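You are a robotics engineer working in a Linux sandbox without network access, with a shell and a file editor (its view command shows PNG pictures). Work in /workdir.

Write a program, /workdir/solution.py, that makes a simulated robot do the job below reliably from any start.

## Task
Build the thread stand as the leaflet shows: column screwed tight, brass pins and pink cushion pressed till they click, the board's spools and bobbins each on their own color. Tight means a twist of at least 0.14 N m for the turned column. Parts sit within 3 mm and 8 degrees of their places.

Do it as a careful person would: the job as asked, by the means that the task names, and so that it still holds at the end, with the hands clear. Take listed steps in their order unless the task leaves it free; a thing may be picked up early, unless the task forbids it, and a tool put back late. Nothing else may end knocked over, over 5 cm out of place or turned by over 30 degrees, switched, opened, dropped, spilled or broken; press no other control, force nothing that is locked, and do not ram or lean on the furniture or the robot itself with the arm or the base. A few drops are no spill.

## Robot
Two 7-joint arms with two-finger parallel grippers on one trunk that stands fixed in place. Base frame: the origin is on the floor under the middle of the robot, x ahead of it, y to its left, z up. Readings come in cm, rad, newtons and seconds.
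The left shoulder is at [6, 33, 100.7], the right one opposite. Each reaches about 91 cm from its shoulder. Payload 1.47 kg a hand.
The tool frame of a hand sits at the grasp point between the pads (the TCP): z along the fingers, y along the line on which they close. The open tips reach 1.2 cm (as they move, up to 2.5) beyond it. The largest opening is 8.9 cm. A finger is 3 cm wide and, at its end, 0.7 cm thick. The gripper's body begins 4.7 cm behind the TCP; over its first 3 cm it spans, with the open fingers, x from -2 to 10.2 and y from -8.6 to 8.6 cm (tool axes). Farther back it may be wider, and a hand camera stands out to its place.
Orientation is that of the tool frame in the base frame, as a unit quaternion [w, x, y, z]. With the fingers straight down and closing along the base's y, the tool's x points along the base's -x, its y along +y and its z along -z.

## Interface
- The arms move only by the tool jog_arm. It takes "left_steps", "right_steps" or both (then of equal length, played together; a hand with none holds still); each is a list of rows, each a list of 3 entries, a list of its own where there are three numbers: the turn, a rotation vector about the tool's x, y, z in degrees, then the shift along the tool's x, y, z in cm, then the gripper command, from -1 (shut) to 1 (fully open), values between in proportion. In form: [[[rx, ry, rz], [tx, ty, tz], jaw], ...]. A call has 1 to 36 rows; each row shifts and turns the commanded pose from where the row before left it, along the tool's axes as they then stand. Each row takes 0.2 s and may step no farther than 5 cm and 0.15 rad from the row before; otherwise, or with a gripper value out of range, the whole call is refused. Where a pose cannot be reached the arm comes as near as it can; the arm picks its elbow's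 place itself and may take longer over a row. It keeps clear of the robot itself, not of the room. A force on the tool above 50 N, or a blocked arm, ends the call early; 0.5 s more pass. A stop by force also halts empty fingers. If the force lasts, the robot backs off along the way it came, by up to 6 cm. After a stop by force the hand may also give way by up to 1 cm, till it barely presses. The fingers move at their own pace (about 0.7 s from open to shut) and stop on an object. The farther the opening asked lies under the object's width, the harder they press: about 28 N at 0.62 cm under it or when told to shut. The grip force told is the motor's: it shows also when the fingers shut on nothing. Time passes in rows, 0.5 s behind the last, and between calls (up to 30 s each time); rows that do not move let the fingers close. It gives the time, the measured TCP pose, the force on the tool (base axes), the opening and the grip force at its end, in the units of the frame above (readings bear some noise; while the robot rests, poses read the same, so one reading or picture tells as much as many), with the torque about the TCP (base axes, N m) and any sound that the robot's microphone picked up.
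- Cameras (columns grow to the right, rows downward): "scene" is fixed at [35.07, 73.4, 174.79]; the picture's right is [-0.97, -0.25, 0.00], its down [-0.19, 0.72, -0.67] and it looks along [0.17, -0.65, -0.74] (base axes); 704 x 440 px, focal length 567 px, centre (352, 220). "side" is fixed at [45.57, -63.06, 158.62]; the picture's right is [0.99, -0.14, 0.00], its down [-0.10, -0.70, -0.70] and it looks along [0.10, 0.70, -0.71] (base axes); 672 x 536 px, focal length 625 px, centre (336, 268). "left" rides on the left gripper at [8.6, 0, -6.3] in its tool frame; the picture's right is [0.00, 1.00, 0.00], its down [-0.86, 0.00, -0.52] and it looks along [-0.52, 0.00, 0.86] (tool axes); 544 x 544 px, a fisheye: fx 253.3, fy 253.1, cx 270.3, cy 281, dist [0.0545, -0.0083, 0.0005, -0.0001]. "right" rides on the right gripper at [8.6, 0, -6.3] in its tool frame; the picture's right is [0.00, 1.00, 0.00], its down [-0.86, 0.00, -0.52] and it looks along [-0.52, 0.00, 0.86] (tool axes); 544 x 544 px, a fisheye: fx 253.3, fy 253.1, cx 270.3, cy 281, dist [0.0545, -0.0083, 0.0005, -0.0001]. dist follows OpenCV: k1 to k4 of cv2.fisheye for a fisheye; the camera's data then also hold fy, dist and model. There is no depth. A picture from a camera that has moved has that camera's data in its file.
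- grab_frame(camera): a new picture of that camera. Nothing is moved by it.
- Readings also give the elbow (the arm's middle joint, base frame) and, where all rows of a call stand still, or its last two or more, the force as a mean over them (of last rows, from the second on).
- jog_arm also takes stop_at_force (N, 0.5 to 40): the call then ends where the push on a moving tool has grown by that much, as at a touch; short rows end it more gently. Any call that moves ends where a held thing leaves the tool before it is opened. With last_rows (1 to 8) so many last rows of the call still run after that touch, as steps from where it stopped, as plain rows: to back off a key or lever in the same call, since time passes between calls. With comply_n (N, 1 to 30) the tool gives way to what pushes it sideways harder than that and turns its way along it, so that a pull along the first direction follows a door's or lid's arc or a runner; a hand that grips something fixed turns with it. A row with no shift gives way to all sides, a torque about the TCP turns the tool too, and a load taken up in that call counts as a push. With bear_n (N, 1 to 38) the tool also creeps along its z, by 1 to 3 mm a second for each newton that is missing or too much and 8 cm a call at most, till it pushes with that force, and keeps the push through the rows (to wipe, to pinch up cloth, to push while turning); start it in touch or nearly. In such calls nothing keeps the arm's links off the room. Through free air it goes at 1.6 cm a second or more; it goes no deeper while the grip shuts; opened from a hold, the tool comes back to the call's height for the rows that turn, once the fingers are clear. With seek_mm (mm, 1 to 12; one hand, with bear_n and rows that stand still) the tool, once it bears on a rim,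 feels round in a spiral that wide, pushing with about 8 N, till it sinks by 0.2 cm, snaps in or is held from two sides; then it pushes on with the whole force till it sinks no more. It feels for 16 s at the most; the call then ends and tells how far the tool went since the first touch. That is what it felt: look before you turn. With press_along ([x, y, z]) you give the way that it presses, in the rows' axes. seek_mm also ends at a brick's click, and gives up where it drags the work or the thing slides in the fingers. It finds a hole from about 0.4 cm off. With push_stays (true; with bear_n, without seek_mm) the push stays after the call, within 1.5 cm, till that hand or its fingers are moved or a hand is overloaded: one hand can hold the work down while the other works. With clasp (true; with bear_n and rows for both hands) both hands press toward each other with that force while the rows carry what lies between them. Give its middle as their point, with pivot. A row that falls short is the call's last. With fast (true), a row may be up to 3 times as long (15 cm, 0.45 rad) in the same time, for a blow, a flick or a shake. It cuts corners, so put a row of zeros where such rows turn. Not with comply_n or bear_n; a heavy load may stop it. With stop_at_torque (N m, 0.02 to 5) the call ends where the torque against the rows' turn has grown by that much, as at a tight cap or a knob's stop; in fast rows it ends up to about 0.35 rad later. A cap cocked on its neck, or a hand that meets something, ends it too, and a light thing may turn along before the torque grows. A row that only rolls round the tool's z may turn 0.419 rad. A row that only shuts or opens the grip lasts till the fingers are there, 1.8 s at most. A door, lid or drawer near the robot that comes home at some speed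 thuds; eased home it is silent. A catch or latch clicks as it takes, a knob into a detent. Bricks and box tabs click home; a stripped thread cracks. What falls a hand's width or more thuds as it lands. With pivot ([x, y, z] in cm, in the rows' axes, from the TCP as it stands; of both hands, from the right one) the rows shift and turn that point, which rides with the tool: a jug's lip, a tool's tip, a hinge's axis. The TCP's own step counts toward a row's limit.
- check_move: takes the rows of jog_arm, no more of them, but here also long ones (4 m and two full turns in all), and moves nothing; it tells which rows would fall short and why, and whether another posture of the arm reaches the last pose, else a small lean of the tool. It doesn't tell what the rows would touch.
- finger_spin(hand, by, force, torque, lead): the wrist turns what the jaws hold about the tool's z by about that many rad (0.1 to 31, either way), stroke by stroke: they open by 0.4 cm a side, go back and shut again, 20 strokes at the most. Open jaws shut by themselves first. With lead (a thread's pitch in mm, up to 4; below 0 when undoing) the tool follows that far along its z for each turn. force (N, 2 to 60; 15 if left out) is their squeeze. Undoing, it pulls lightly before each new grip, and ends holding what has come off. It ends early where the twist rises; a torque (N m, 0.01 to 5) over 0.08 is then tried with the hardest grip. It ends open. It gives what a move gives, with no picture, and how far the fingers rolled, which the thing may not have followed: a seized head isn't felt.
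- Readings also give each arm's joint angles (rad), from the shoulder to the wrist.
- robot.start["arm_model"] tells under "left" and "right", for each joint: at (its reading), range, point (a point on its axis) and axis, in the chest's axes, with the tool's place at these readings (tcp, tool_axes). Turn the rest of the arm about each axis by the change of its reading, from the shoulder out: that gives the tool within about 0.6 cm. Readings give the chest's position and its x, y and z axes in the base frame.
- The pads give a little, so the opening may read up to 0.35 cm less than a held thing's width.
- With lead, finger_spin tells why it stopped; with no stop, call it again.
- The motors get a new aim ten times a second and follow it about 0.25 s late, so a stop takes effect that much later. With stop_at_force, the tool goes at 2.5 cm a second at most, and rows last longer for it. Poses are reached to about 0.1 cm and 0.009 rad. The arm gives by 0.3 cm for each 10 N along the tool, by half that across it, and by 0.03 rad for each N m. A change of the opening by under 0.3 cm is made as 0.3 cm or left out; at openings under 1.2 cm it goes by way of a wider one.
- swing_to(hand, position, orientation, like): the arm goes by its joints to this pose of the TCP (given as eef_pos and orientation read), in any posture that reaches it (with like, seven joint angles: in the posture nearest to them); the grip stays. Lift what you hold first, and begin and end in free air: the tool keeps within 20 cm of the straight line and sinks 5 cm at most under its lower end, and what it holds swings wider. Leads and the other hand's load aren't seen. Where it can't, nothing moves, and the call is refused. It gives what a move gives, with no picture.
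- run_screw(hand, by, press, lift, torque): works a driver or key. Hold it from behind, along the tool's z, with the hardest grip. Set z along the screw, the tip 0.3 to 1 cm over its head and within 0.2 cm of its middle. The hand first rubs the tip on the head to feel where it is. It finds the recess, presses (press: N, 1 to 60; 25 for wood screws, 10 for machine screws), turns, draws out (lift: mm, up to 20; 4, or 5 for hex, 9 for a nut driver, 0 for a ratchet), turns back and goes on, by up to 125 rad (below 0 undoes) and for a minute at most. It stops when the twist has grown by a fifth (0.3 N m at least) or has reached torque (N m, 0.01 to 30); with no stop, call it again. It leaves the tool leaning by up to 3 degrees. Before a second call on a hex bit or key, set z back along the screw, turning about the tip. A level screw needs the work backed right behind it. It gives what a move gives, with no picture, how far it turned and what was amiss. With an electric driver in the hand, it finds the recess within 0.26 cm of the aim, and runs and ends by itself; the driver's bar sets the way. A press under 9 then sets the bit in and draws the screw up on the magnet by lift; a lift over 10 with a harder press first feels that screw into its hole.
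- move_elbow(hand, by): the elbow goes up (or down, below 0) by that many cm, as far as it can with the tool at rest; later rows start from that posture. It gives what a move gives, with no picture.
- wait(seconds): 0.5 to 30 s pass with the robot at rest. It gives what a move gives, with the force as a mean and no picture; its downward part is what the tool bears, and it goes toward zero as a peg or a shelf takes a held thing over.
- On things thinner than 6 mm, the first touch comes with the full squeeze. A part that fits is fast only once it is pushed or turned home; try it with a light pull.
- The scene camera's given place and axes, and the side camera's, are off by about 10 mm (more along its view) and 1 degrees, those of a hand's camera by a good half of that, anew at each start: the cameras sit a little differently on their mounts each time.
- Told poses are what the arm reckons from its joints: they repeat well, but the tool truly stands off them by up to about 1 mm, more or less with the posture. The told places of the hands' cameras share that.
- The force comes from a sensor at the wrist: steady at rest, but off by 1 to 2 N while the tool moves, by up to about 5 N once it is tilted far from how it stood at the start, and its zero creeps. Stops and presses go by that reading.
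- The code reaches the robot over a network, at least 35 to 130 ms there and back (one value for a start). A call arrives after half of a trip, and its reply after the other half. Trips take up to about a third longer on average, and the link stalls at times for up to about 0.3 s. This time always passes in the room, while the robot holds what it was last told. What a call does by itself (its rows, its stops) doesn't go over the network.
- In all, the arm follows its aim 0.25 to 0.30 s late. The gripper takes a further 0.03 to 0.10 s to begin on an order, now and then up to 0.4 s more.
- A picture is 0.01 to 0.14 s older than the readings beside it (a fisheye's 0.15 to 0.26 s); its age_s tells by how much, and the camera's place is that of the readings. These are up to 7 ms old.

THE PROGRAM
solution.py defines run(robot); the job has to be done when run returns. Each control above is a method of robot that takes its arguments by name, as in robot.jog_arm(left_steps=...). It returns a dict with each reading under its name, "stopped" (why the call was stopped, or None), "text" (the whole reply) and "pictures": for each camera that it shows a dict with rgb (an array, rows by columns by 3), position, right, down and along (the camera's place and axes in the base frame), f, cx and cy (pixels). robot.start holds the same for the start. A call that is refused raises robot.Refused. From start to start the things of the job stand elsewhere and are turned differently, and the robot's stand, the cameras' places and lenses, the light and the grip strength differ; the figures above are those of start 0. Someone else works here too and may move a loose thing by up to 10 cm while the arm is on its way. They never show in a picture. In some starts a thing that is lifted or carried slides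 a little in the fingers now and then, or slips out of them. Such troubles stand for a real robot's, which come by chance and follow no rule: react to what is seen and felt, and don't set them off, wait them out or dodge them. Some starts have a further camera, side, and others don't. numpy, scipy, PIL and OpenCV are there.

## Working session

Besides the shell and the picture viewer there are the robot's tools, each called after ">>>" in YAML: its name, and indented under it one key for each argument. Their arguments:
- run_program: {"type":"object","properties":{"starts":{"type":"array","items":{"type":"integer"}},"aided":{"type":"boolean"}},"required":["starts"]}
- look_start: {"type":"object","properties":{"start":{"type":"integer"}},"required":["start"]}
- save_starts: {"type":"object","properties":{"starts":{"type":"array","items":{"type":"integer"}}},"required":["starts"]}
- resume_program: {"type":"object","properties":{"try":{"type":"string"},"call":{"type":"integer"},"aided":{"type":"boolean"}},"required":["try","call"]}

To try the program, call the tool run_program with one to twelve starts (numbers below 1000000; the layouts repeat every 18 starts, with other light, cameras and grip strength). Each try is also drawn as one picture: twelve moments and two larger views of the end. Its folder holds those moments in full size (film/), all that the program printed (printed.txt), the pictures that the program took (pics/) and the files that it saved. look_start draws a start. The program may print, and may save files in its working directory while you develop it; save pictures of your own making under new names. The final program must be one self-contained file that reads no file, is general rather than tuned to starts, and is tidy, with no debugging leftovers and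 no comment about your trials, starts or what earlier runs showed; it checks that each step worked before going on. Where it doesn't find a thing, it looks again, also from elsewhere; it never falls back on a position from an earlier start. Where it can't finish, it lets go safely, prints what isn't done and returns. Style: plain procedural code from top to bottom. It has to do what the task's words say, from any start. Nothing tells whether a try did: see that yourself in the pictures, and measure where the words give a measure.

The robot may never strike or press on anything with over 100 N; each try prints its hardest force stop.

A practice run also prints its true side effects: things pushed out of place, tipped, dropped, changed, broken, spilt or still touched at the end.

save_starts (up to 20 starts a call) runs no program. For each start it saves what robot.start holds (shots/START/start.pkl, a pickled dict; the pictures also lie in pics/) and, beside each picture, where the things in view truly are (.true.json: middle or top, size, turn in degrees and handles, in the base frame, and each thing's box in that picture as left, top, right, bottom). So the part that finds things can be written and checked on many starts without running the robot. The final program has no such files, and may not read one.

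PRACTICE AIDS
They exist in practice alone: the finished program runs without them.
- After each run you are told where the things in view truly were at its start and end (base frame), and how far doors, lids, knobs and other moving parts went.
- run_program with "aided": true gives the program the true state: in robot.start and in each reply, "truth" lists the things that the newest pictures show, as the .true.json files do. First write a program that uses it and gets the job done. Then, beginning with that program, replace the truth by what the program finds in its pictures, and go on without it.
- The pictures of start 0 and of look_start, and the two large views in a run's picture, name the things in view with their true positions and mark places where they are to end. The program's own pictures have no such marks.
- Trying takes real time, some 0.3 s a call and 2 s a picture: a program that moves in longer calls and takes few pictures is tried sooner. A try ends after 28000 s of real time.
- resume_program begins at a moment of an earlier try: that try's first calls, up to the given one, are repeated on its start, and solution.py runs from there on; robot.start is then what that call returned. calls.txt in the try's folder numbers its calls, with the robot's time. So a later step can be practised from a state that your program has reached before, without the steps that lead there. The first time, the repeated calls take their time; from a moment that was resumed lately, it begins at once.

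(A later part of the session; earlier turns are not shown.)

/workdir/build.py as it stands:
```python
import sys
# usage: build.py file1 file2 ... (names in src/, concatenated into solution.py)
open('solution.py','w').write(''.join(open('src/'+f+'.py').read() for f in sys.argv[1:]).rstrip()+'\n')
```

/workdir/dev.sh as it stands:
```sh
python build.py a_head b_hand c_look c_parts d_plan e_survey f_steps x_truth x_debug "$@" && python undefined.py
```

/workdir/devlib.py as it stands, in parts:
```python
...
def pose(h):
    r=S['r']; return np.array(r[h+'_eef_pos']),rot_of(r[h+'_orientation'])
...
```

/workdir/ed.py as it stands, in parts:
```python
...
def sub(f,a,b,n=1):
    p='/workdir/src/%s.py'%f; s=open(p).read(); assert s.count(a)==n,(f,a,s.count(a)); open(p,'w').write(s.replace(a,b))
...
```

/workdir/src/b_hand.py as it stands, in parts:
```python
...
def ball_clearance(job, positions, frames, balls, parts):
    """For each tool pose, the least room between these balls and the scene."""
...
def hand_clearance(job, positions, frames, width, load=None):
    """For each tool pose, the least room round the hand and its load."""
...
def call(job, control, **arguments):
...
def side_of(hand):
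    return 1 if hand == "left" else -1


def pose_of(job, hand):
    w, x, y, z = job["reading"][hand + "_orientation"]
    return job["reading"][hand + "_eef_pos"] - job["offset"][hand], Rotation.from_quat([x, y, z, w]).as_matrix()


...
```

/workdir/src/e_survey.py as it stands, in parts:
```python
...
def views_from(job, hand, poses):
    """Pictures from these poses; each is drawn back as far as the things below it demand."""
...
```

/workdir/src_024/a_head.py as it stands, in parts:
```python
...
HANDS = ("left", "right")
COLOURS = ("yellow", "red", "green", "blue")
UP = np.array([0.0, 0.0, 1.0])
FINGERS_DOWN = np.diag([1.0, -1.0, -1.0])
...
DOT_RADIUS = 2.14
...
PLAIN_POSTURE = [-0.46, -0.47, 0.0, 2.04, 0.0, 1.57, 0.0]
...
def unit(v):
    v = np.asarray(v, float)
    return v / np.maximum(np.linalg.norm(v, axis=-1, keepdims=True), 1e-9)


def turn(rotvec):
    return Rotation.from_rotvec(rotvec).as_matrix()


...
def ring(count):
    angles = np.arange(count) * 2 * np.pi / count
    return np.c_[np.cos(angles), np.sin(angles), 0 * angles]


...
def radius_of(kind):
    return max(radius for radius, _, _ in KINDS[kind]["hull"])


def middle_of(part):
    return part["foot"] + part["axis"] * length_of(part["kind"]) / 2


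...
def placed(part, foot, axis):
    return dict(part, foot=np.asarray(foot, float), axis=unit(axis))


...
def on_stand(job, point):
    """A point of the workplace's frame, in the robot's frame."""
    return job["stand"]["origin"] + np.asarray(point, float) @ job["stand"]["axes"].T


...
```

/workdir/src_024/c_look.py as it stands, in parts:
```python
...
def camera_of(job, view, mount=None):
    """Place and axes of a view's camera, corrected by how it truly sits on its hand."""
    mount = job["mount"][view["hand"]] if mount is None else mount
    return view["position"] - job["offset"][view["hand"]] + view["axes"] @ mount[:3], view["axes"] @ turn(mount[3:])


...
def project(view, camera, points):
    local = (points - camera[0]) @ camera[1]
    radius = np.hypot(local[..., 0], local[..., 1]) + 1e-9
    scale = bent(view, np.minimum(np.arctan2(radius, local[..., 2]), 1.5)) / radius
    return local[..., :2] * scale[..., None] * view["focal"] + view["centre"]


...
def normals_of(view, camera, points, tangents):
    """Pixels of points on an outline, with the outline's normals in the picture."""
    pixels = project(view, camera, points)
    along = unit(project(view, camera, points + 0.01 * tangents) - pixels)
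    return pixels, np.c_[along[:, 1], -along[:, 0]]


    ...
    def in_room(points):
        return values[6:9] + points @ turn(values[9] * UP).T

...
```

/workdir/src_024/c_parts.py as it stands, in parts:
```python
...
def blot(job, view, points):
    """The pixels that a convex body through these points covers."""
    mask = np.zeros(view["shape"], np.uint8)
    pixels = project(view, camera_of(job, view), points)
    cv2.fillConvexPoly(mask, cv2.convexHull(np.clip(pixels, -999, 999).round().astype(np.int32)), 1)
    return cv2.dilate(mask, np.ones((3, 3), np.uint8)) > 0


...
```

```bash
cd /workdir && cat src/f_steps.py
```

```text
# ---------------------------------------------------------------- taking and leaving

def held_part(job, hand):
    """The hand's load, placed in the room."""
    position, frame = pose_of(job, hand)
    load = job["load"][hand]
    return placed(load, position + frame @ load["foot"], frame @ load["axis"])


def take_as_load(job, hand, part, width):
    """Notes where a part sits in the hand; the pads have centred it between them."""
    position, frame = pose_of(job, hand)
    flat = np.array([1.0, 0.0, 1.0])
    job["load"][hand] = dict(placed(part, (part["foot"] - position) @ frame * flat, part["axis"] @ frame * flat), width=width)


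def reach_around(job, hand, part, position, frame, opening):
    """Brings the open fingers round a part, looking at it on the way; returns the part as seen, or None."""
    start = way_out(job, hand, position, frame, opening)
    if start is None or not give_way_to(job, hand) or not travel(job, hand, start, frame, opening):
        return None
    view = look(job, hand)
    seen = seen_again(job, [view], part)
    if seen is None:
        forget(job, part)
    if seen is None or forget_moved(job, [view], part):
        return None
    error = middle_of(seen) - middle_of(part)
    if np.linalg.norm(error) > 0.1:
        move_straight(job, hand, start + error, frame)
    if settle_at(job, hand, position + error, frame, step=0.4, stop_at_force=5):
        if np.linalg.norm(pose_of(job, hand)[0] - position - error) > 0.3:
            move_straight(job, hand, start + error, frame, step=0.8)
            forget(job, part)
            return None
        shift(job, hand, 0.12 * UP)
    if part["kind"] == "pin" and lies_flat(part):
        shift(job, hand, -0.4 * UP, step=0.08, stop_at_force=2.5)
    return seen


def pick(job, plan):
    """Takes a part as planned and lifts it clear."""
    hand, width = plan["hand"], plan["width"]
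    seen = reach_around(job, hand, plan["part"], plan["position"], plan["frame"], plan["opening"])
    if seen is None:
        return False
    set_opening(job, hand, 0)
    if abs(width_of(job, hand) - width) < 0.33:
        take_as_load(job, hand, seen, width)
        forget(job, seen)
    else:
        set_opening(job, hand, plan["opening"])
    withdraw(job, hand)
    forget(job, seen)
    return job["load"][hand] is not None


def let_go(job, hand):
    """Opens the fingers where they are and takes them away."""
    part = held_part(job, hand)
    job["load"][hand] = None
    set_opening(job, hand, width_of(job, hand) + RELEASE_PLAY + 0.1)
    remember(job, part)
    withdraw(job, hand)
    return part


def has_slid(job, hand):
    """Looks at how the load sits in the fingers, and notes it if that has changed across the line of sight."""
    views, part, frame = [look(job, hand)], held_part(job, hand), pose_of(job, hand)[1]
    evidence = [evidence_for(job, views[0], part)]
    kept = rated(job, views, fit_to_edges(job, views, part, (2, 1.5), ((0.08, 0.03, 0.08), 0.015), frame), evidence)
    tilts = (0, -0.25, 0.25) if part["kind"] == "column" else (0,)
    grip, best = pose_of(job, hand)[0] + frame[:, 2], kept
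    for x, z, tilt in itertools.product((-1.4, -0.7, 0, 0.7, 1.4), (0, 0.7, 1.4), tilts):
        spin = turn(tilt * frame[:, 1])
        guess = placed(part, grip + spin @ (part["foot"] - grip) + frame @ (x, 0, z), spin @ part["axis"])
        fit = fit_to_edges(job, views, guess, (5, 4, 3, 2, 1.5), ((0.4, 0.03, 0.4), (0.15, 0.01, 0.15)), frame)
        best = max(best, rated(job, views, fit, evidence), key=lambda pose: pose["quality"])
    sight = unit(middle_of(part) - camera_of(job, views[0])[0])
    across = np.linalg.norm(np.cross(best["foot"] - part["foot"], sight))
    if best["quality"] < max(kept["quality"] + 0.6, SURE) or across < 0.25:
        return False
    take_as_load(job, hand, best, job["load"][hand]["width"])
    return True


def hover(job, hand, goal, heights):
    """Carries the load to one of these heights over its goal; returns the tool pose that has it at the goal, or None."""
    for height in heights:
        for position, frame in leaving_poses(job, hand, goal, height)[:4]:
            arrived = travel(job, hand, position + height * UP, frame)
            if job["load"][hand] is None:
                return None
            if arrived:
                return position, frame
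    return None


def set_down(job, hand, goals):
    """Puts the load on the board at the first of these poses that can be reached."""
    for goal in goals:
        pose = job["load"][hand] and hover(job, hand, goal, (1.5 + SAG, 2.0))
        if pose is not None:
            shift(job, hand, (pose[0][2] - pose_of(job, hand)[0][2] - 0.7) * UP, step=0.2, stop_at_force=2.5)
        if job["load"][hand] is None:
            return
        if pose is not None:
            part = placed(let_go(job, hand), goal["foot"], goal["axis"])
            seen = seen_again(job, [look(job, hand)], part, (0.4, 0.4, 0.04))
            forget(job, part) if seen is None else remember(job, seen)
            return


def put_aside(job, hand):
    """Frees the hand of its load, on a free spot of the board if it can, else right under it."""
    if job["load"][hand] is not None:
        part = held_part(job, hand)
        withdraw(job, hand)
        set_down(job, hand, resting_places(job, part, [UP]) + resting_places(job, part, resting_axes(part["kind"])))
    if job["load"][hand] is not None:
        shift(job, hand, -20 * UP, step=0.3, stop_at_force=2.5)
    if job["load"][hand] is not None:
        forget(job, let_go(job, hand))


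# ---------------------------------------------------------------- fitting

def ease(job, hand, unloaded):
    """Gives way to what pushes the tool sideways; returns the step taken."""
    push = (steady_force(job, hand) - unloaded) * (1, 1, 0)
    step = unit(push) * min(0.014 * np.linalg.norm(push), 0.2) * (np.linalg.norm(push) > 2.5)
    if step.any():
        shift(job, hand, step)
    return step


def tap(job, hand, start, frame, level, sink):
    """Lowers the load from a point till it touches or has sunk this far under a level; returns where the tool ends.

    A load that stops a little under the level has only grazed the edge of its hole, and is lowered on.
    """
    position = pose_of(job, hand)[0]
    points = np.array([np.r_[position[:2], max(position[2], start[2])], start, start])
    if jog(job, hand, rows_through(job, hand, points, [frame] * 3)):
        return pose_of(job, hand)[0]
    height, before = start[2], level
    while True:
        shift(job, hand, (level - sink - 0.25 - height) * UP, step=0.15, stop_at_force=2.5)
        height = pose_of(job, hand)[0][2]
        if job["load"][hand] is None or not level - sink <= height < before - 0.06:
            return pose_of(job, hand)[0]
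        before = height


def feel_length(job, hand, home, frame, seat):
    """Touches the base with a pin, beside its hole, to learn how far it stands out of the fingers.

    Returns the corrected tool position for the pin on its seat, or None.
    """
    level = home[2] + seat["entry"]
    start = np.r_[home[:2] + (0.9, 0), pose_of(job, hand)[0][2]]
    longer = tap(job, hand, start, frame, level, 1.6)[2] - level
    load = job["load"][hand]
    if load is None or longer < -1.6:
        return None
    load["foot"] = load["foot"] - longer * load["axis"]
    return home + longer * UP


def feel_in(job, hand, home, frame, seat):
    """Taps round the seat, each time where the hole most likely is, till the load sinks in.

    home is where the tool should be with the load on its seat. The load's place is less sure along
    the pads than across them. It is lifted well clear between taps till their heights agree.
    """
    steps = np.arange(-1, 1.01, 0.025)
    grid = np.stack(np.meshgrid(steps, steps, indexing="ij"), axis=-1)
    across, along = grid @ frame[:2, 1], grid @ np.cross(frame[:, 1], UP)[:2]
    belief = sum(share / (a * b) * np.exp(-0.5 * ((along / a) ** 2 + (across / b) ** 2))
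                 for share, a, b in ((0.65, 0.1, 0.1), (0.27, 0.35, 0.12), (0.08, 0.3, 0.25)))
    touches, clear = [seat["entry"]], pose_of(job, hand)[0][2] - home[2]
    for _ in range(45):
        level = sorted(touches)[-2:][0]
        agree = len(touches) > 3 and np.ptp(touches[1:]) < 0.4
        start = max(max(touches) + 0.3, 0 if agree else clear)
        chance = ndimage.gaussian_filter(belief, 0.7 * seat["play"] / 0.025)
        aim = grid[np.unravel_index(chance.argmax(), chance.shape)]
        end = tap(job, hand, home + (*aim, start), frame, home[2] + level, seat["sink"]) - home
        if job["load"][hand] is None or end[2] < level - seat["sink"]:
            return job["load"][hand] is not None
        touches.append(end[2])
        for spot, share in ((end[:2], 0.9), (aim, 0.3)):
            belief *= 1 - share / (1 + np.exp((np.linalg.norm(grid - spot, axis=-1) - seat["play"]) / 0.02))
    return False


def slide_down(job, hand, height, unloaded):
    """Lowers a load that is on its peg till the tool is at this height or the load rests; returns what is left."""
    for _ in range(3):
        ease(job, hand, unloaded)
        before = pose_of(job, hand)[0][2]
        if before - height < 0.1 or job["load"][hand] is None:
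            break
        if not shift(job, hand, (height - before) * UP, step=0.25, stop_at_force=4):
            break
        if pose_of(job, hand)[0][2] - height < 0.45:
            break
    return pose_of(job, hand)[0][2] - height


def press(job, hand, force, way, unloaded):
    """Presses straight down, harder step by step, till it clicks or this force or way is reached."""
    start = pose_of(job, hand)[0]
    for _ in range(16):
        push, gone = force_on(job, hand) - unloaded, start - pose_of(job, hand)[0]
        if "snap" in job["heard"] or push[2] > force or gone[2] > way:
            break
        aside = (0.02 * push + 0.5 * gone) * (1, 1, 0)
        if shift(job, hand, aside - np.clip(0.05 * (force - push[2]), 0.12, 0.35) * UP, step=0.15, rest=3):
            break
    for _ in range(8):
        push = force_on(job, hand) - unloaded
        if push[2] < 3:
            break
        shift(job, hand, push * (0.014, 0.014, 0.035), rest=3)


def line_up(job, hand, seat):
    """Carries the load over its seat; returns the tool pose that has it on the seat and the gap to leave, or None.

    A pin mirrors its surroundings, so its hold is not judged by eye.
    """
    for looks_left in (2, 1, 0):
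        for gap in seat["gaps"]:
            goal = placed(job["load"][hand], seat["foot"] + gap * UP, UP)
            pose = hover(job, hand, goal, seat["entry"] - gap + np.array([1.2 + SAG, 0.9]))
            if pose is not None or job["load"][hand] is None:
                break
        if pose is None:
            return None
        if goal["kind"] == "pin" or not looks_left or not has_slid(job, hand):
            return None if job["load"][hand] is None else (pose[0] - gap * UP, pose[1], gap)


def is_upside_down(job, hand, home):
    """Whether a pin that was taken up lying has gone all the way in without a click, as its round end does."""
    load = job["load"][hand]
    crosswise = load["kind"] == "pin" and abs(load["axis"][2]) < 0.8
    return crosswise and "snap" not in job["heard"] and pose_of(job, hand)[0][2] < home[2] + 0.2


def seat_part(job, hand, seat):
    """Brings the load onto its seat, lets it go there and looks whether it stays."""
    for other in job["parts"]:
        if not other["seated"]:
            other.pop("seat", None)
    part = job["parts"][job["load"][hand]["id"]]
    part["seat"] = seat
    lined_up = line_up(job, hand, seat)
    if lined_up is None:
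        return
    home, frame, gap = lined_up
    unloaded, job["heard"] = force_on(job, hand), ""
    if part["kind"] == "pin":
        home = feel_length(job, hand, home, frame, seat)
    if home is None or not feel_in(job, hand, home, frame, seat):
        return
    if part["kind"] in PUSH_FITS:
        ease(job, hand, unloaded)
        press(job, hand, 15 if part["kind"] == "pin" else 22, pose_of(job, hand)[0][2] - home[2] + 0.6, unloaded)
        part["clicked"] = "snap" in job["heard"]
    else:
        slide_down(job, hand, home[2] + (gap if gap > seat["proud"] else gap - 0.3), unloaded)
    ease(job, hand, unloaded)
    if job["load"][hand] is None:
        return
    if is_upside_down(job, hand, home):
        job["load"][hand], part["foot_known"] = reversed_part(job["load"][hand]), True
        return
    let_go(job, hand)
    if part["clicked"]:
        note_seated(job, part)
    elif not found_on_seat(job, [look(job, hand)], part):
        if not found_on_seat(job, views_from(job, hand, base_poses(job, hand)[:3]), part):
            forget(job, part)


def stroke_plans(job, column):
    """Ways to turn the standing column stroke by stroke: hand, first tool pose and the stroke's angle."""
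    band = KINDS["column"]["bands"][0]
    feet, axes, firmness = holds_for("column", band)
    steep = axes[:, 2] < -0.95
    positions, frames = poses_around(column, feet[steep], axes[steep])
    scores = rate_poses(job, column, positions, frames, band[2], band[2] + 1.3, 4.5)
    scores = scores + (firmness[steep] - np.abs(feet[steep, 0] + 6 * axes[steep, 0]))[:, None]
    plans = []
    for count in (12, 8, 5, 3):
        worst = np.min([np.roll(scores, i, axis=2) for i in range(count + 1)], axis=0) + 0.15 * count
        for flat in np.argsort(-worst, axis=None)[:3]:
            side, hold, first = np.unravel_index(flat, worst.shape)
            if np.isfinite(worst[side, hold, first]):
                plans.append((worst[side, hold, first], HANDS[side], positions[hold, first], frames[hold, first], count * np.pi / 12))
    return [plan[1:] for plan in sorted(plans, key=lambda plan: -plan[0])]


def turn_about(job, hand, centre, pose, start, end, step, **options):
    """Turns the tool clockwise round an upright axis, from one angle past a pose to another."""
    angles = np.linspace(start, end, 1 + int(np.ceil(abs(end - start) / step)))[1:]
    spins = turn(-angles[:, None] * UP)
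    positions = centre + spins @ (pose[0] - centre) - 0.1 * angles[:, None] / (2 * np.pi) * UP
    return jog(job, hand, rows_through(job, hand, positions, spins @ pose[1]), **options)


def twist_on(job, hand, centre):
    """The torque on the tool round an upright axis, in N m."""
    arm = (pose_of(job, hand)[0] - centre) / 100
    return job["reading"][hand + "_wrist_torque"][2] + np.cross(arm, job["reading"][hand + "_force"])[2]


def twist_home(job, hand, centre, idle):
    """Turns on by small steps till the twist, read at rest, is high enough; returns that twist."""
    for _ in range(10):
        turn_about(job, hand, centre, pose_of(job, hand), 0, 0.03, 0.015)
        jog(job, hand, still_rows(job, hand, 2))
        twist = twist_on(job, hand, centre) - idle
        if twist >= TIGHT:
            break
    return twist


def screw_tight(job, column):
    """Turns the column down its thread till it is tight."""
    width = KINDS["column"]["bands"][0][2]
    for hand, position, frame, stroke in stroke_plans(job, column)[:4]:
        seen = reach_around(job, hand, column, position, frame, width + 1.3)
        if seen is not None or not column["seated"]:
            break
    else:
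        return False
    if seen is None:
        return False
    centre, pose = middle_of(seen), pose_of(job, hand)
    unloaded, idle = steady_force(job, hand), twist_on(job, hand, centre)
    turned, twist, stopped = 0, 0, None
    while turned < 10 * np.pi and twist < TIGHT:
        set_opening(job, hand, 0 if stopped else width - 0.3)
        if abs(width_of(job, hand) - width) > 0.33:
            break
        step = ease(job, hand, unloaded)
        centre, pose = centre + step, (pose[0] + step, pose[1])
        if stopped:
            twist, stopped = twist_home(job, hand, centre, idle), None
        else:
            stopped = turn_about(job, hand, centre, pose, 0, stroke, 0.12, stop_at_torque=0.15)
        angle = stroke / 2 - Rotation.from_matrix(pose_of(job, hand)[1] @ pose[1].T @ turn(stroke / 2 * UP)).as_rotvec()[2]
        turned += max(angle, 0.5)
        set_opening(job, hand, width + 1.3)
        turn_about(job, hand, centre, pose, angle, 0, 0.14)
    set_opening(job, hand, width + 1.3)
    withdraw(job, hand)
    refit_base(job, hand)
    print(f"The column is screwed in with {twist:.2f} N m.")
    return twist >= TIGHT


def click_home(job, part):
    """Presses on a seated push fit with the finger tips till it clicks, or is felt to be all the way down."""
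    top = part["seat"]["foot"] + length_of(part["kind"]) * UP
    hands = sorted(HANDS, key=lambda hand: np.linalg.norm(pose_of(job, hand)[0] - top))
    job["heard"] = ""
    touching = touch(job, hands, top + 2 * part["seat"]["proud"] * UP, 1.5)
    if touching is None:
        return False
    hand, unloaded = touching
    press(job, hand, 37, 2.5, unloaded)
    down = tip_height(job, hand) < top[2] + 0.25
    shift(job, hand, 2.5 * UP)
    return "snap" in job["heard"] or down


# ---------------------------------------------------------------- the steps

def seat_of(job, part):
    """Where a part is to end; the pins fill the holes from the back."""
    colour = part.get("colour")
    if part["kind"] == "pin":
        colour = COLOURS[::-1][sum(p["kind"] == "pin" and p["done"] for p in job["parts"])]
    seat = SEATS[part["kind"]]
    place = (*HOLES.get(colour, (0, 0)), seat["height"])
    return dict(seat, place=place, foot=on_base(job, place))


def next_plan(job, kind):
    """The plan for the part of this kind that should go next: of those that can go straight, the hardest."""
    loose = [part for part in other_parts(job) if part["kind"] == kind and not part["seated"]]
    plans = list(filter(None, (best_of(plans_for(job, part, seat_of(job, part))) for part in loose)))
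    straight = [plan for plan in plans if plan["seat"] and plan["score"] > GOOD_PLAN and kind != "pin"]
    return min(straight, key=lambda plan: plan["score"], default=best_of(plans))


def move_next(job, kind):
    """Takes a part of this kind to its seat, or to a place that allows a better grip."""
    unknown = len(missing(job))
    for _ in range(6):
        plan = next_plan(job, kind)
        if plan is None:
            break
        hand, part = plan["hand"], job["parts"][plan["part"]["id"]]
        if pick(job, plan):
            part.update(searches=0, failed=())
            seat_part(job, hand, plan["seat"]) if plan["seat"] else set_down(job, hand, [plan["goal"]])
            put_aside(job, hand)
            return
        part["failed"] += (plan["frame"],)
        if len(missing(job)) > unknown:
            return
    for part in other_parts(job):
        if part["kind"] == kind and not part["seated"]:
            forget(job, part)


def finish_part(job, part):
    """Screws or presses home a seated part, if it needs that."""
    if part["kind"] == "column":
        part["done"] = screw_tight(job, part)
    else:
        part["done"] = part["kind"] not in PUSH_FITS or part["clicked"] or click_home(job, part)
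    if part["done"]:
        part["foot"] = on_base(job, part["seat"]["place"])
    else:
        forget(job, part)


def do_step(job, kind):
    """Fits all parts of a kind; tells whether that worked."""
    parts = [part for part in job["parts"] if part["kind"] == kind]
    for count in range(1, len(parts) + 1):
        for _ in range(9):
            at_hand = sum("foot" in part for part in parts) >= count
            if not at_hand or any(part["searches"] < 2 for part in missing(job)):
                search(job)
            if sum(part["seated"] for part in parts) < count:
                move_next(job, kind)
            for part in parts:
                if part["seated"] and not part["done"]:
                    finish_part(job, part)
            if sum(part["done"] for part in parts) >= count:
                break
            if any(part["searches"] > 5 for part in parts):
                return False
        else:
            return False
    return True


def new_job(robot):
    start = robot.start
    kinds = [("cushion", ()), ("spool", COLOURS), ("bobbin", COLOURS), ("column", ()), ("collar", ())] + 4 * [("pin", ())]
    parts = [dict(kind=kind, seated=False, clicked=False, done=False, searches=0, failed=(), **extra)
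             for kind, colours in kinds for extra in [dict(colour=colour) for colour in colours] or [{}]]
    return dict(robot=robot, reading=start, heard="", parts=[dict(part, id=i) for i, part in enumerate(parts)],
                shoulder={hand: np.add(start["arm_model"][hand]["point"][0], start["chest position"]) for hand in HANDS},
                jaw=dict.fromkeys(HANDS, 1.0), load=dict.fromkeys(HANDS),
                mount={hand: np.zeros(6) for hand in HANDS}, offset={hand: np.zeros(3) for hand in HANDS})


def build(job):
    views = []
    for hand in HANDS:
        near = get_bearings(job, hand) or get_bearings(job, hand)
        if near is None:
            return
        views += near + views_from(job, hand, board_poses(job, hand))
    find_missing(job, views)
    for kind in SEATS:
        if not do_step(job, kind):
            return


def run(robot):
    job = new_job(robot)
    try:
        build(job)
    except robot.Refused as refusal:
        print("The robot refused a move:", refusal)
    for hand in HANDS:
        with contextlib.suppress(robot.Refused):
            put_aside(job, hand)
            park(job, hand)
    left = [name_of(part) for part in job["parts"] if not part["done"]]
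    print("Not done: " + ", ".join(left) + "." if left else "The thread stand is built.")
```

```bash
cd /workdir && awk 'length>120 {print FILENAME": "FNR": "length": "$0}' src/{a_head,b_hand,c_look,c_parts,d_plan,e_survey,f_steps}.py; cat ed.py; which black ruff flake8 pyflakes 2>/dev/null
```

```text
src/a_head.py: 43: 126:     "bobbin": [(0, 0, "dark"), (0.24, 0, "own"), (1.01, 0.06, "own"), (1.01, 1.14, "own"), (0.24, 1.2, "dark"), (0, 1.2, "")],
src/b_hand.py: 29: 125:     balls += [(0, y, z, r) for y, z, r in [(-2.6, -8, 3.0), (0, -8, 3.0), (2.6, -8, 3.0), (-1.7, -11, 3.5), (1.7, -11, 3.5)]]
src/b_hand.py: 229: 127:     ways = [back, unit(back + upward), upward][::-1 if load else 1] + [unit(back + side * frame[:, 0]) for side in (0.5, -0.5)]
src/b_hand.py: 285: 132:     """Waypoint lists from start to goal: the short ones first, and with a load those that are low and far from the table's edge."""
src/b_hand.py: 323: 121:         if any((hand_clearance(job, positions[i::4], frames[i::4], width, load) < needed[i::4]).any() for i in range(4)):
src/b_hand.py: 356: 126:     """Whether an empty hand's wrist has flipped over or its upper arm has rolled far, which leaves the joints little room."""
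src/b_hand.py: 368: 122:                 call(job, "swing_to", hand=hand, position=position.tolist(), orientation=[w, x, y, z], like=PLAIN_POSTURE)
src/c_look.py: 87: 123:     view["paint"] = {name: (255 * np.clip(share, 0, 1) * view["clear"]).astype(np.uint8) for name, share in shares.items()}
src/c_look.py: 145: 122:         misfit = np.abs(seen - scale * model - middle).max() * height + np.abs(np.sqrt(areas / np.pi) - DOT_RADIUS).mean()
src/c_look.py: 184: 130:             pixels, normals = normals_of(view, camera_of(job, view, values[:6]), in_room(rims), tangents @ turn(values[9] * UP).T)
src/c_parts.py: 24: 121:         before, after = (np.sum((n[0] * outward + n[1] * UP) * (eye - circle), axis=1) > 0 for n in normals[i - 1:i + 1])
src/c_parts.py: 89: 134:             known |= blot(job, view, on_stand(job, np.clip(9.5 * ring(48), -6.6, 6.6)[:, None] - np.outer((0, 2), UP)).reshape(-1, 3))
src/c_parts.py: 161: 122:         over = np.all([(points[..., i] > box[i][0] + 0.35) & (points[..., i] < box[i][1] - 0.35) for i in (0, 1)], axis=0)
src/c_parts.py: 229: 123:         seen = [np.sum((project(view, camera_of(job, view), middle + (points - half) @ frame.T) - edges) * normals, axis=1)
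src/c_parts.py: 320: 124:     return np.linalg.norm(camera[0] - middle_of(part)) < 30 and free > 0.6 * radius_of(part["kind"]) and shown.mean() > 0.75
src/d_plan.py: 71: 132:         room[alive] = np.minimum(room[alive], weight * (ball_clearance(job, positions[alive], frames[alive], balls, parts) - least))
src/d_plan.py: 110: 127:                               position=option["positions"][holds[index], around], frame=option["frames"][holds[index], around],
src/d_plan.py: 146: 122:         cost = np.where(inland & (room > 1), 0.1 * np.linalg.norm(middles - near, axis=1) - np.minimum(room, 3.5), np.inf)
src/e_survey.py: 8: 131:     tilt = np.radians(np.array([lean, sideways]) @ [[np.sin(heading), -np.cos(heading), 0], [np.cos(heading), np.sin(heading), 0]])
src/e_survey.py: 36: 125:     return station_poses(job, hand, ((2, 9, 20, 19), (2, 21, 20, 19), (2, 33, 20, 19), (-11, 33, 19, 40), (-11, 17, 19, 40)))
src/e_survey.py: 60: 122:         for view in views_from(job, hand, [(np.array([x, y * side_of(hand), 110.0]), turn([0, -0.6, 0]) @ FINGERS_DOWN)]):
src/e_survey.py: 211: 121:     """Looks for the parts whose place isn't known, first on the side where they were last, in time from other places."""
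src/f_steps.py: 16: 126:     job["load"][hand] = dict(placed(part, (part["foot"] - position) @ frame * flat, part["axis"] @ frame * flat), width=width)
src/f_steps.py: 92: 121:     """Carries the load to one of these heights over its goal; returns the tool pose that has it at the goal, or None."""
src/f_steps.py: 306: 134:                 plans.append((worst[side, hold, first], HANDS[side], positions[hold, first], frames[hold, first], count * np.pi / 12))
src/f_steps.py: 359: 123:         angle = stroke / 2 - Rotation.from_matrix(pose_of(job, hand)[1] @ pose[1].T @ turn(stroke / 2 * UP)).as_rotvec()[2]
src/f_steps.py: 462: 122:     kinds = [("cushion", ()), ("spool", COLOURS), ("bobbin", COLOURS), ("column", ()), ("collar", ())] + 4 * [("pin", ())]
src/f_steps.py: 466: 121:                 shoulder={hand: np.add(start["arm_model"][hand]["point"][0], start["chest position"]) for hand in HANDS},
import re
def sub(f,a,b,n=1):
    p='/workdir/src/%s.py'%f; s=open(p).read(); assert s.count(a)==n,(f,a,s.count(a)); open(p,'w').write(s.replace(a,b))
def func(f,name,new):
    p='/workdir/src/%s.py'%f; s=open(p).read()
    m=re.search(r'^def %s\(.*?(?=^\n\n(?:def |@|# ---)|\Z)'%name,s,re.S|re.M); assert m,name
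    open(p,'w').write(s[:m.start()]+new.strip('\n')+'\n'+s[m.end():])
```

```bash
cd /workdir && rm -rf src_prewrap && cp -r src src_prewrap && cat > e2.py <<'EOF'
from ed import *
sub('a_head','''(1.01, 1.14, "own"), (0.24, 1.2, "dark"), (0, 1.2, "")],''','''(1.01, 1.14, "own"), (0.24, 1.2, "dark"),
               (0, 1.2, "")],''')
sub('b_hand','''    balls += [(0, y, z, r) for y, z, r in [(-2.6, -8, 3.0), (0, -8, 3.0), (2.6, -8, 3.0), (-1.7, -11, 3.5), (1.7, -11, 3.5)]]
''','''    balls += [(0, -2.6, -8, 3.0), (0, 0, -8, 3.0), (0, 2.6, -8, 3.0), (0, -1.7, -11, 3.5), (0, 1.7, -11, 3.5)]
''')
sub('b_hand','''    ways = [back, unit(back + upward), upward][::-1 if load else 1] + [unit(back + side * frame[:, 0]) for side in (0.5, -0.5)]
''','''    ways = [back, unit(back + upward), upward][::-1 if load else 1]
    ways += [unit(back + side * frame[:, 0]) for side in (0.5, -0.5)]
''')
sub('b_hand','''"""Waypoint lists from start to goal: the short ones first, and with a load those that are low and far from the table's edge."""''',
'''"""Waypoint lists from start to goal: first the short ones, and with a load those low and far from the edge."""''')
sub('b_hand','''        if any((hand_clearance(job, positions[i::4], frames[i::4], width, load) < needed[i::4]).any() for i in range(4)):
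''','''        if any((hand_clearance(job, positions[i::4], frames[i::4], width, load) < needed[i::4]).any()
               for i in range(4)):
''')
sub('b_hand','''"""Whether an empty hand's wrist has flipped over or its upper arm has rolled far, which leaves the joints little room."""''',
'''"""Whether an empty hand's wrist has flipped or its upper arm has rolled so far that the joints lack room."""''')
sub('b_hand','''                call(job, "swing_to", hand=hand, position=position.tolist(), orientation=[w, x, y, z], like=PLAIN_POSTURE)
''','''                call(job, "swing_to", hand=hand, position=position.tolist(), orientation=[w, x, y, z],
                     like=PLAIN_POSTURE)
''')
sub('c_look','''    view["paint"] = {name: (255 * np.clip(share, 0, 1) * view["clear"]).astype(np.uint8) for name, share in shares.items()}
''','''    view["paint"] = {name: (255 * np.clip(share, 0, 1) * view["clear"]).astype(np.uint8)
                     for name, share in shares.items()}
''')
sub('c_look','''        misfit = np.abs(seen - scale * model - middle).max() * height + np.abs(np.sqrt(areas / np.pi) - DOT_RADIUS).mean()
''','''        misfit = np.abs(seen - scale * model - middle).max() * height
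        misfit += np.abs(np.sqrt(areas / np.pi) - DOT_RADIUS).mean()
''')
sub('c_look','''            pixels, normals = normals_of(view, camera_of(job, view, values[:6]), in_room(rims), tangents @ turn(values[9] * UP).T)
''','''            camera = camera_of(job, view, values[:6])
            pixels, normals = normals_of(view, camera, in_room(rims), tangents @ turn(values[9] * UP).T)
''')
sub('c_parts','''        before, after = (np.sum((n[0] * outward + n[1] * UP) * (eye - circle), axis=1) > 0 for n in normals[i - 1:i + 1])
''','''        before, after = (np.sum((n[0] * outward + n[1] * UP) * (eye - circle), axis=1) > 0
                         for n in normals[i - 1:i + 1])
''')
sub('c_parts','''            known |= blot(job, view, on_stand(job, np.clip(9.5 * ring(48), -6.6, 6.6)[:, None] - np.outer((0, 2), UP)).reshape(-1, 3))
''','''            plate = np.clip(9.5 * ring(48), -6.6, 6.6)[:, None] - np.outer((0, 2), UP)
            known |= blot(job, view, on_stand(job, plate).reshape(-1, 3))
''')
sub('c_parts','''        over = np.all([(points[..., i] > box[i][0] + 0.35) & (points[..., i] < box[i][1] - 0.35) for i in (0, 1)], axis=0)
''','''        over = np.all([(points[..., i] > box[i][0] + 0.35) & (points[..., i] < box[i][1] - 0.35)
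                       for i in (0, 1)], axis=0)
''')
sub('c_parts','''        seen = [np.sum((project(view, camera_of(job, view), middle + (points - half) @ frame.T) - edges) * normals, axis=1)
                for view, points, edges, normals, _ in marks]
''','''        seen = [np.sum((project(view, camera_of(job, view), middle + (points - half) @ frame.T) - edges) * normals,
                       axis=1) for view, points, edges, normals, _ in marks]
''')
sub('c_parts','''    return np.linalg.norm(camera[0] - middle_of(part)) < 30 and free > 0.6 * radius_of(part["kind"]) and shown.mean() > 0.75
''','''    near = np.linalg.norm(camera[0] - middle_of(part)) < 30
    return near and free > 0.6 * radius_of(part["kind"]) and shown.mean() > 0.75
''')
sub('d_plan','''        room[alive] = np.minimum(room[alive], weight * (ball_clearance(job, positions[alive], frames[alive], balls, parts) - least))
''','''        clear = ball_clearance(job, positions[alive], frames[alive], balls, parts)
        room[alive] = np.minimum(room[alive], weight * (clear - least))
''')
sub('d_plan','''                              position=option["positions"][holds[index], around], frame=option["frames"][holds[index], around],
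''','''                              position=option["positions"][holds[index], around],
                              frame=option["frames"][holds[index], around],
''')
sub('d_plan','''        cost = np.where(inland & (room > 1), 0.1 * np.linalg.norm(middles - near, axis=1) - np.minimum(room, 3.5), np.inf)
''','''        cost = 0.1 * np.linalg.norm(middles - near, axis=1) - np.minimum(room, 3.5)
        cost = np.where(inland & (room > 1), cost, np.inf)
''')
sub('e_survey','''    tilt = np.radians(np.array([lean, sideways]) @ [[np.sin(heading), -np.cos(heading), 0], [np.cos(heading), np.sin(heading), 0]])
''','''    sin, cos = np.sin(heading), np.cos(heading)
    tilt = np.radians(np.array([lean, sideways]) @ [[sin, -cos, 0], [cos, sin, 0]])
''')
sub('e_survey','''(2, 33, 20, 19), (-11, 33, 19, 40), (-11, 17, 19, 40)))
''','''(2, 33, 20, 19), (-11, 33, 19, 40),
                                     (-11, 17, 19, 40)))
''')
sub('e_survey','''        for view in views_from(job, hand, [(np.array([x, y * side_of(hand), 110.0]), turn([0, -0.6, 0]) @ FINGERS_DOWN)]):
''','''        pose = np.array([x, y * side_of(hand), 110.0]), turn([0, -0.6, 0]) @ FINGERS_DOWN
        for view in views_from(job, hand, [pose]):
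''')
sub('e_survey','''"""Looks for the parts whose place isn't known, first on the side where they were last, in time from other places."""''',
'''"""Looks for the parts whose place isn't known: first on the side where they were last, then from elsewhere."""''')
sub('f_steps','''    job["load"][hand] = dict(placed(part, (part["foot"] - position) @ frame * flat, part["axis"] @ frame * flat), width=width)
''','''    in_hand = placed(part, (part["foot"] - position) @ frame * flat, part["axis"] @ frame * flat)
    job["load"][hand] = dict(in_hand, width=width)
''')
sub('f_steps','''"""Carries the load to one of these heights over its goal; returns the tool pose that has it at the goal, or None."""''',
'''"""Carries the load to one of these heights over its goal; returns the tool pose that puts it there, or None."""''')
sub('f_steps','''                plans.append((worst[side, hold, first], HANDS[side], positions[hold, first], frames[hold, first], count * np.pi / 12))
''','''                plans.append((worst[side, hold, first], HANDS[side], positions[hold, first], frames[hold, first],
                              count * np.pi / 12))
''')
sub('f_steps','''        angle = stroke / 2 - Rotation.from_matrix(pose_of(job, hand)[1] @ pose[1].T @ turn(stroke / 2 * UP)).as_rotvec()[2]
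''','''        from_halfway = pose_of(job, hand)[1] @ pose[1].T @ turn(stroke / 2 * UP)
        angle = stroke / 2 - Rotation.from_matrix(from_halfway).as_rotvec()[2]
''')
sub('f_steps','''    kinds = [("cushion", ()), ("spool", COLOURS), ("bobbin", COLOURS), ("column", ()), ("collar", ())] + 4 * [("pin", ())]
''','''    kinds = [("cushion", ()), ("spool", COLOURS), ("bobbin", COLOURS), ("column", ()), ("collar", ())]
    kinds += 4 * [("pin", ())]
''')
sub('f_steps','''    return dict(robot=robot, reading=start, heard="", parts=[dict(part, id=i) for i, part in enumerate(parts)],
                shoulder={hand: np.add(start["arm_model"][hand]["point"][0], start["chest position"]) for hand in HANDS},
                jaw=dict.fromkeys(HANDS, 1.0), load=dict.fromkeys(HANDS),
''','''    shoulder = {hand: np.add(start["arm_model"][hand]["point"][0], start["chest position"]) for hand in HANDS}
    return dict(robot=robot, reading=start, heard="", parts=[dict(part, id=i) for i, part in enumerate(parts)],
                shoulder=shoulder, jaw=dict.fromkeys(HANDS, 1.0), load=dict.fromkeys(HANDS),
''')
EOF
python e2.py && awk 'length>120 {print FILENAME": "FNR": "length": "$0}' src/{a_head,b_hand,c_look,c_parts,d_plan,e_survey,f_steps}.py; cat mock.py | head -80
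```

```text
# kinematic dry run of planning and routes (no physics, no pictures): mock.py SEED N..
__name__='x'; exec(open('tplan.py').read())
class Robot:
    class Refused(Exception): pass
    def __init__(s): s.pose={}; s.w=dict.fromkeys(HANDS,8.88); s.hold=dict.fromkeys(HANDS,0); s.n=0; s.rows=0
    def reading(s):
        r=dict(stopped=None,text='')
        for h,(p,f) in s.pose.items():
            q=Rotation.from_matrix(f).as_quat(); c=coordinates(s.job,h,p,f)
            r.update({h+'_orientation':[q[3],*q[:3]],h+'_eef_pos':p+s.job['offset'][h],h+'_width':s.w[h],h+'_force':[0,0,0],h+'_joint angles':[0,0,0,0,0,1,c[5]*side_of(h)]})
        return r
    def check_move(s,**k): return dict(text='')
    def jog_arm(s,left_steps=None,right_steps=None,**k):
        h='left' if left_steps else 'right'; p,f=s.pose[h]; s.n+=1
        for r,t,j in left_steps or right_steps:
            p=p+f@t; f=f@turn(np.radians(r)); s.w[h]=max((j+1)*4.44,s.hold[h]); s.rows+=1; assert np.linalg.norm(r)<8.59 and np.linalg.norm(t)<5
        s.pose[h]=(p,f); return s.reading()
look=lambda job,hand:{}
seen_again=lambda job,views,part,*a,**k:part
forget_moved=lambda *a:False
has_slid=lambda *a:False
feel_length=lambda job,hand,home,frame,seat:home
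is_upside_down=lambda *a:False
def feel_in(job,hand,home,frame,seat): move_straight(job,hand,home+(seat['entry']-seat['sink'])*UP,frame); job['H']=home; return True
def press(job,hand,*a): move_straight(job,hand,job['H'],pose_of(job,hand)[1]); job['heard']='snap'
def slide_down(job,hand,height,u): shift(job,hand,(max(height,job['H'][2])-pose_of(job,hand)[0][2])*UP)
def found_on_seat(job,views,part): note_seated(job,part); return True
def refit_base(job,hand): return views_from(job,hand,base_poses(job,hand)[:3])
def twist_home(*a): return 1
twist_on=lambda *a:0
def turn_about(job,hand,centre,pose,start,end,step,**k): return 'x'
def search(job):
    print('   SEARCH',[(name_of(p),in_stand(job,p['was']+p['axis']*length_of(p['kind'])/2),p['axis']) for p in missing(job)])
    for p in missing(job): p['foot']=p['was']; p['searches']+=2
    views_from(job,'left',board_poses(job,'left'))
_pick=pick
def pick(job,plan):
    job['P']=plan; return _pick(job,plan)
_ra=reach_around
def reach_around(job,hand,part,*a):
    r=_ra(job,hand,part,*a)
    if r is None: print('   no reach',name_of(part),in_stand(job,middle_of(part)))
    else: job['robot'].hold[hand]=2.55 if part['seated'] else job['P']['width']
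    return r
_wd=withdraw
def withdraw(job,hand):
    if job['load'][hand] is None: job['robot'].hold[hand]=0
    _wd(job,hand)
_sd=set_down
def set_down(job,hand,goals):
    print('   relay',name_of(goals[0])); _sd(job,hand,goals)
_fr=find_route; FAIL=[]
def find_route(job,hand,position,frame,width):
    t=time.time(); r=_fr(job,hand,position,frame,width); FAIL.append((r is None,time.time()-t))
    if r is None: print('   no route',hand,'loaded' if job['load'][hand] else '',in_stand(job,pose_of(job,hand)[0]),in_stand(job,position),flush=True)
    return r
def shuffle(job,rng):
    for p in job['parts']:
        if p['kind']!='pin' and rng.random()<.3:
            for _ in range(50):
                m=middle_of(p)+np.r_[rng.uniform(-8,8,2),0]; m=at_rest(job,p['kind'],m[None],p['axis'][None])[0]; q=placed(p,p['foot']+m-middle_of(p),p['axis']); B=part_balls(q)[:,:3]; L=in_stand(job,B)
                if scene_distance(job,B+.3*UP,other_parts(job,p)).min()>.2 and L[:,2].min()<-1.9 and L[:,0].min()>-10 and L[:,0].max()<10 and np.abs(L[:,1]).max()<33: p['foot']=q['foot']; break
seed=int(sys.argv[1])
for s in map(int,sys.argv[2:]):
    job=load(s); R=Robot(); R.job=job; job.update(robot=R,jaw=dict.fromkeys(HANDS,1),load=dict.fromkeys(HANDS),heard='')
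    for p in job['parts']: p['clicked']=False
    if seed: shuffle(job,np.random.default_rng(seed*100+s))
    for h in HANDS: R.pose[h]=parked_pose(job,h)
    job['reading']=R.reading(); t=time.time(); FAIL.clear(); print('start',s,flush=True)
    ok=[do_step(job,kind) for kind in SEATS]
    print('  ',ok,'calls',R.n,'rows',R.rows,'routes',len(FAIL),'failed',sum(f for f,_ in FAIL),'%.0f s, routes %.0f s'%(time.time()-t,sum(t for _,t in FAIL)),flush=True)
```

```bash
cd /workdir && bash dev.sh && (OMP_NUM_THREADS=1 python mock.py 0 2 7 | tail -8) && python build.py a_head b_hand c_look c_parts d_plan e_survey f_steps && python undefined.py && wc solution.py && grep -n "truth\|open(\|pickle\|print(" solution.py; rm -rf src_final1; cp -r src src_final1; cp solution.py final1.py
```

```text
start 2
   relay column
The column is screwed in with 1.00 N m.
   [True, True, True, True, True, True] calls 184 rows 1238 routes 40 failed 0 19 s, routes 7 s
start 7
The column is screwed in with 1.00 N m.
   [True, True, True, True, True, True] calls 176 rows 1193 routes 38 failed 0 19 s, routes 7 s
  2057  12741 100039 solution.py
1927:    print(f"The column is screwed in with {twist:.2f} N m.")
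2051:        print("The robot refused a move:", refusal)
2057:    print("Not done: " + ", ".join(left) + "." if left else "The thread stand is built.")
```

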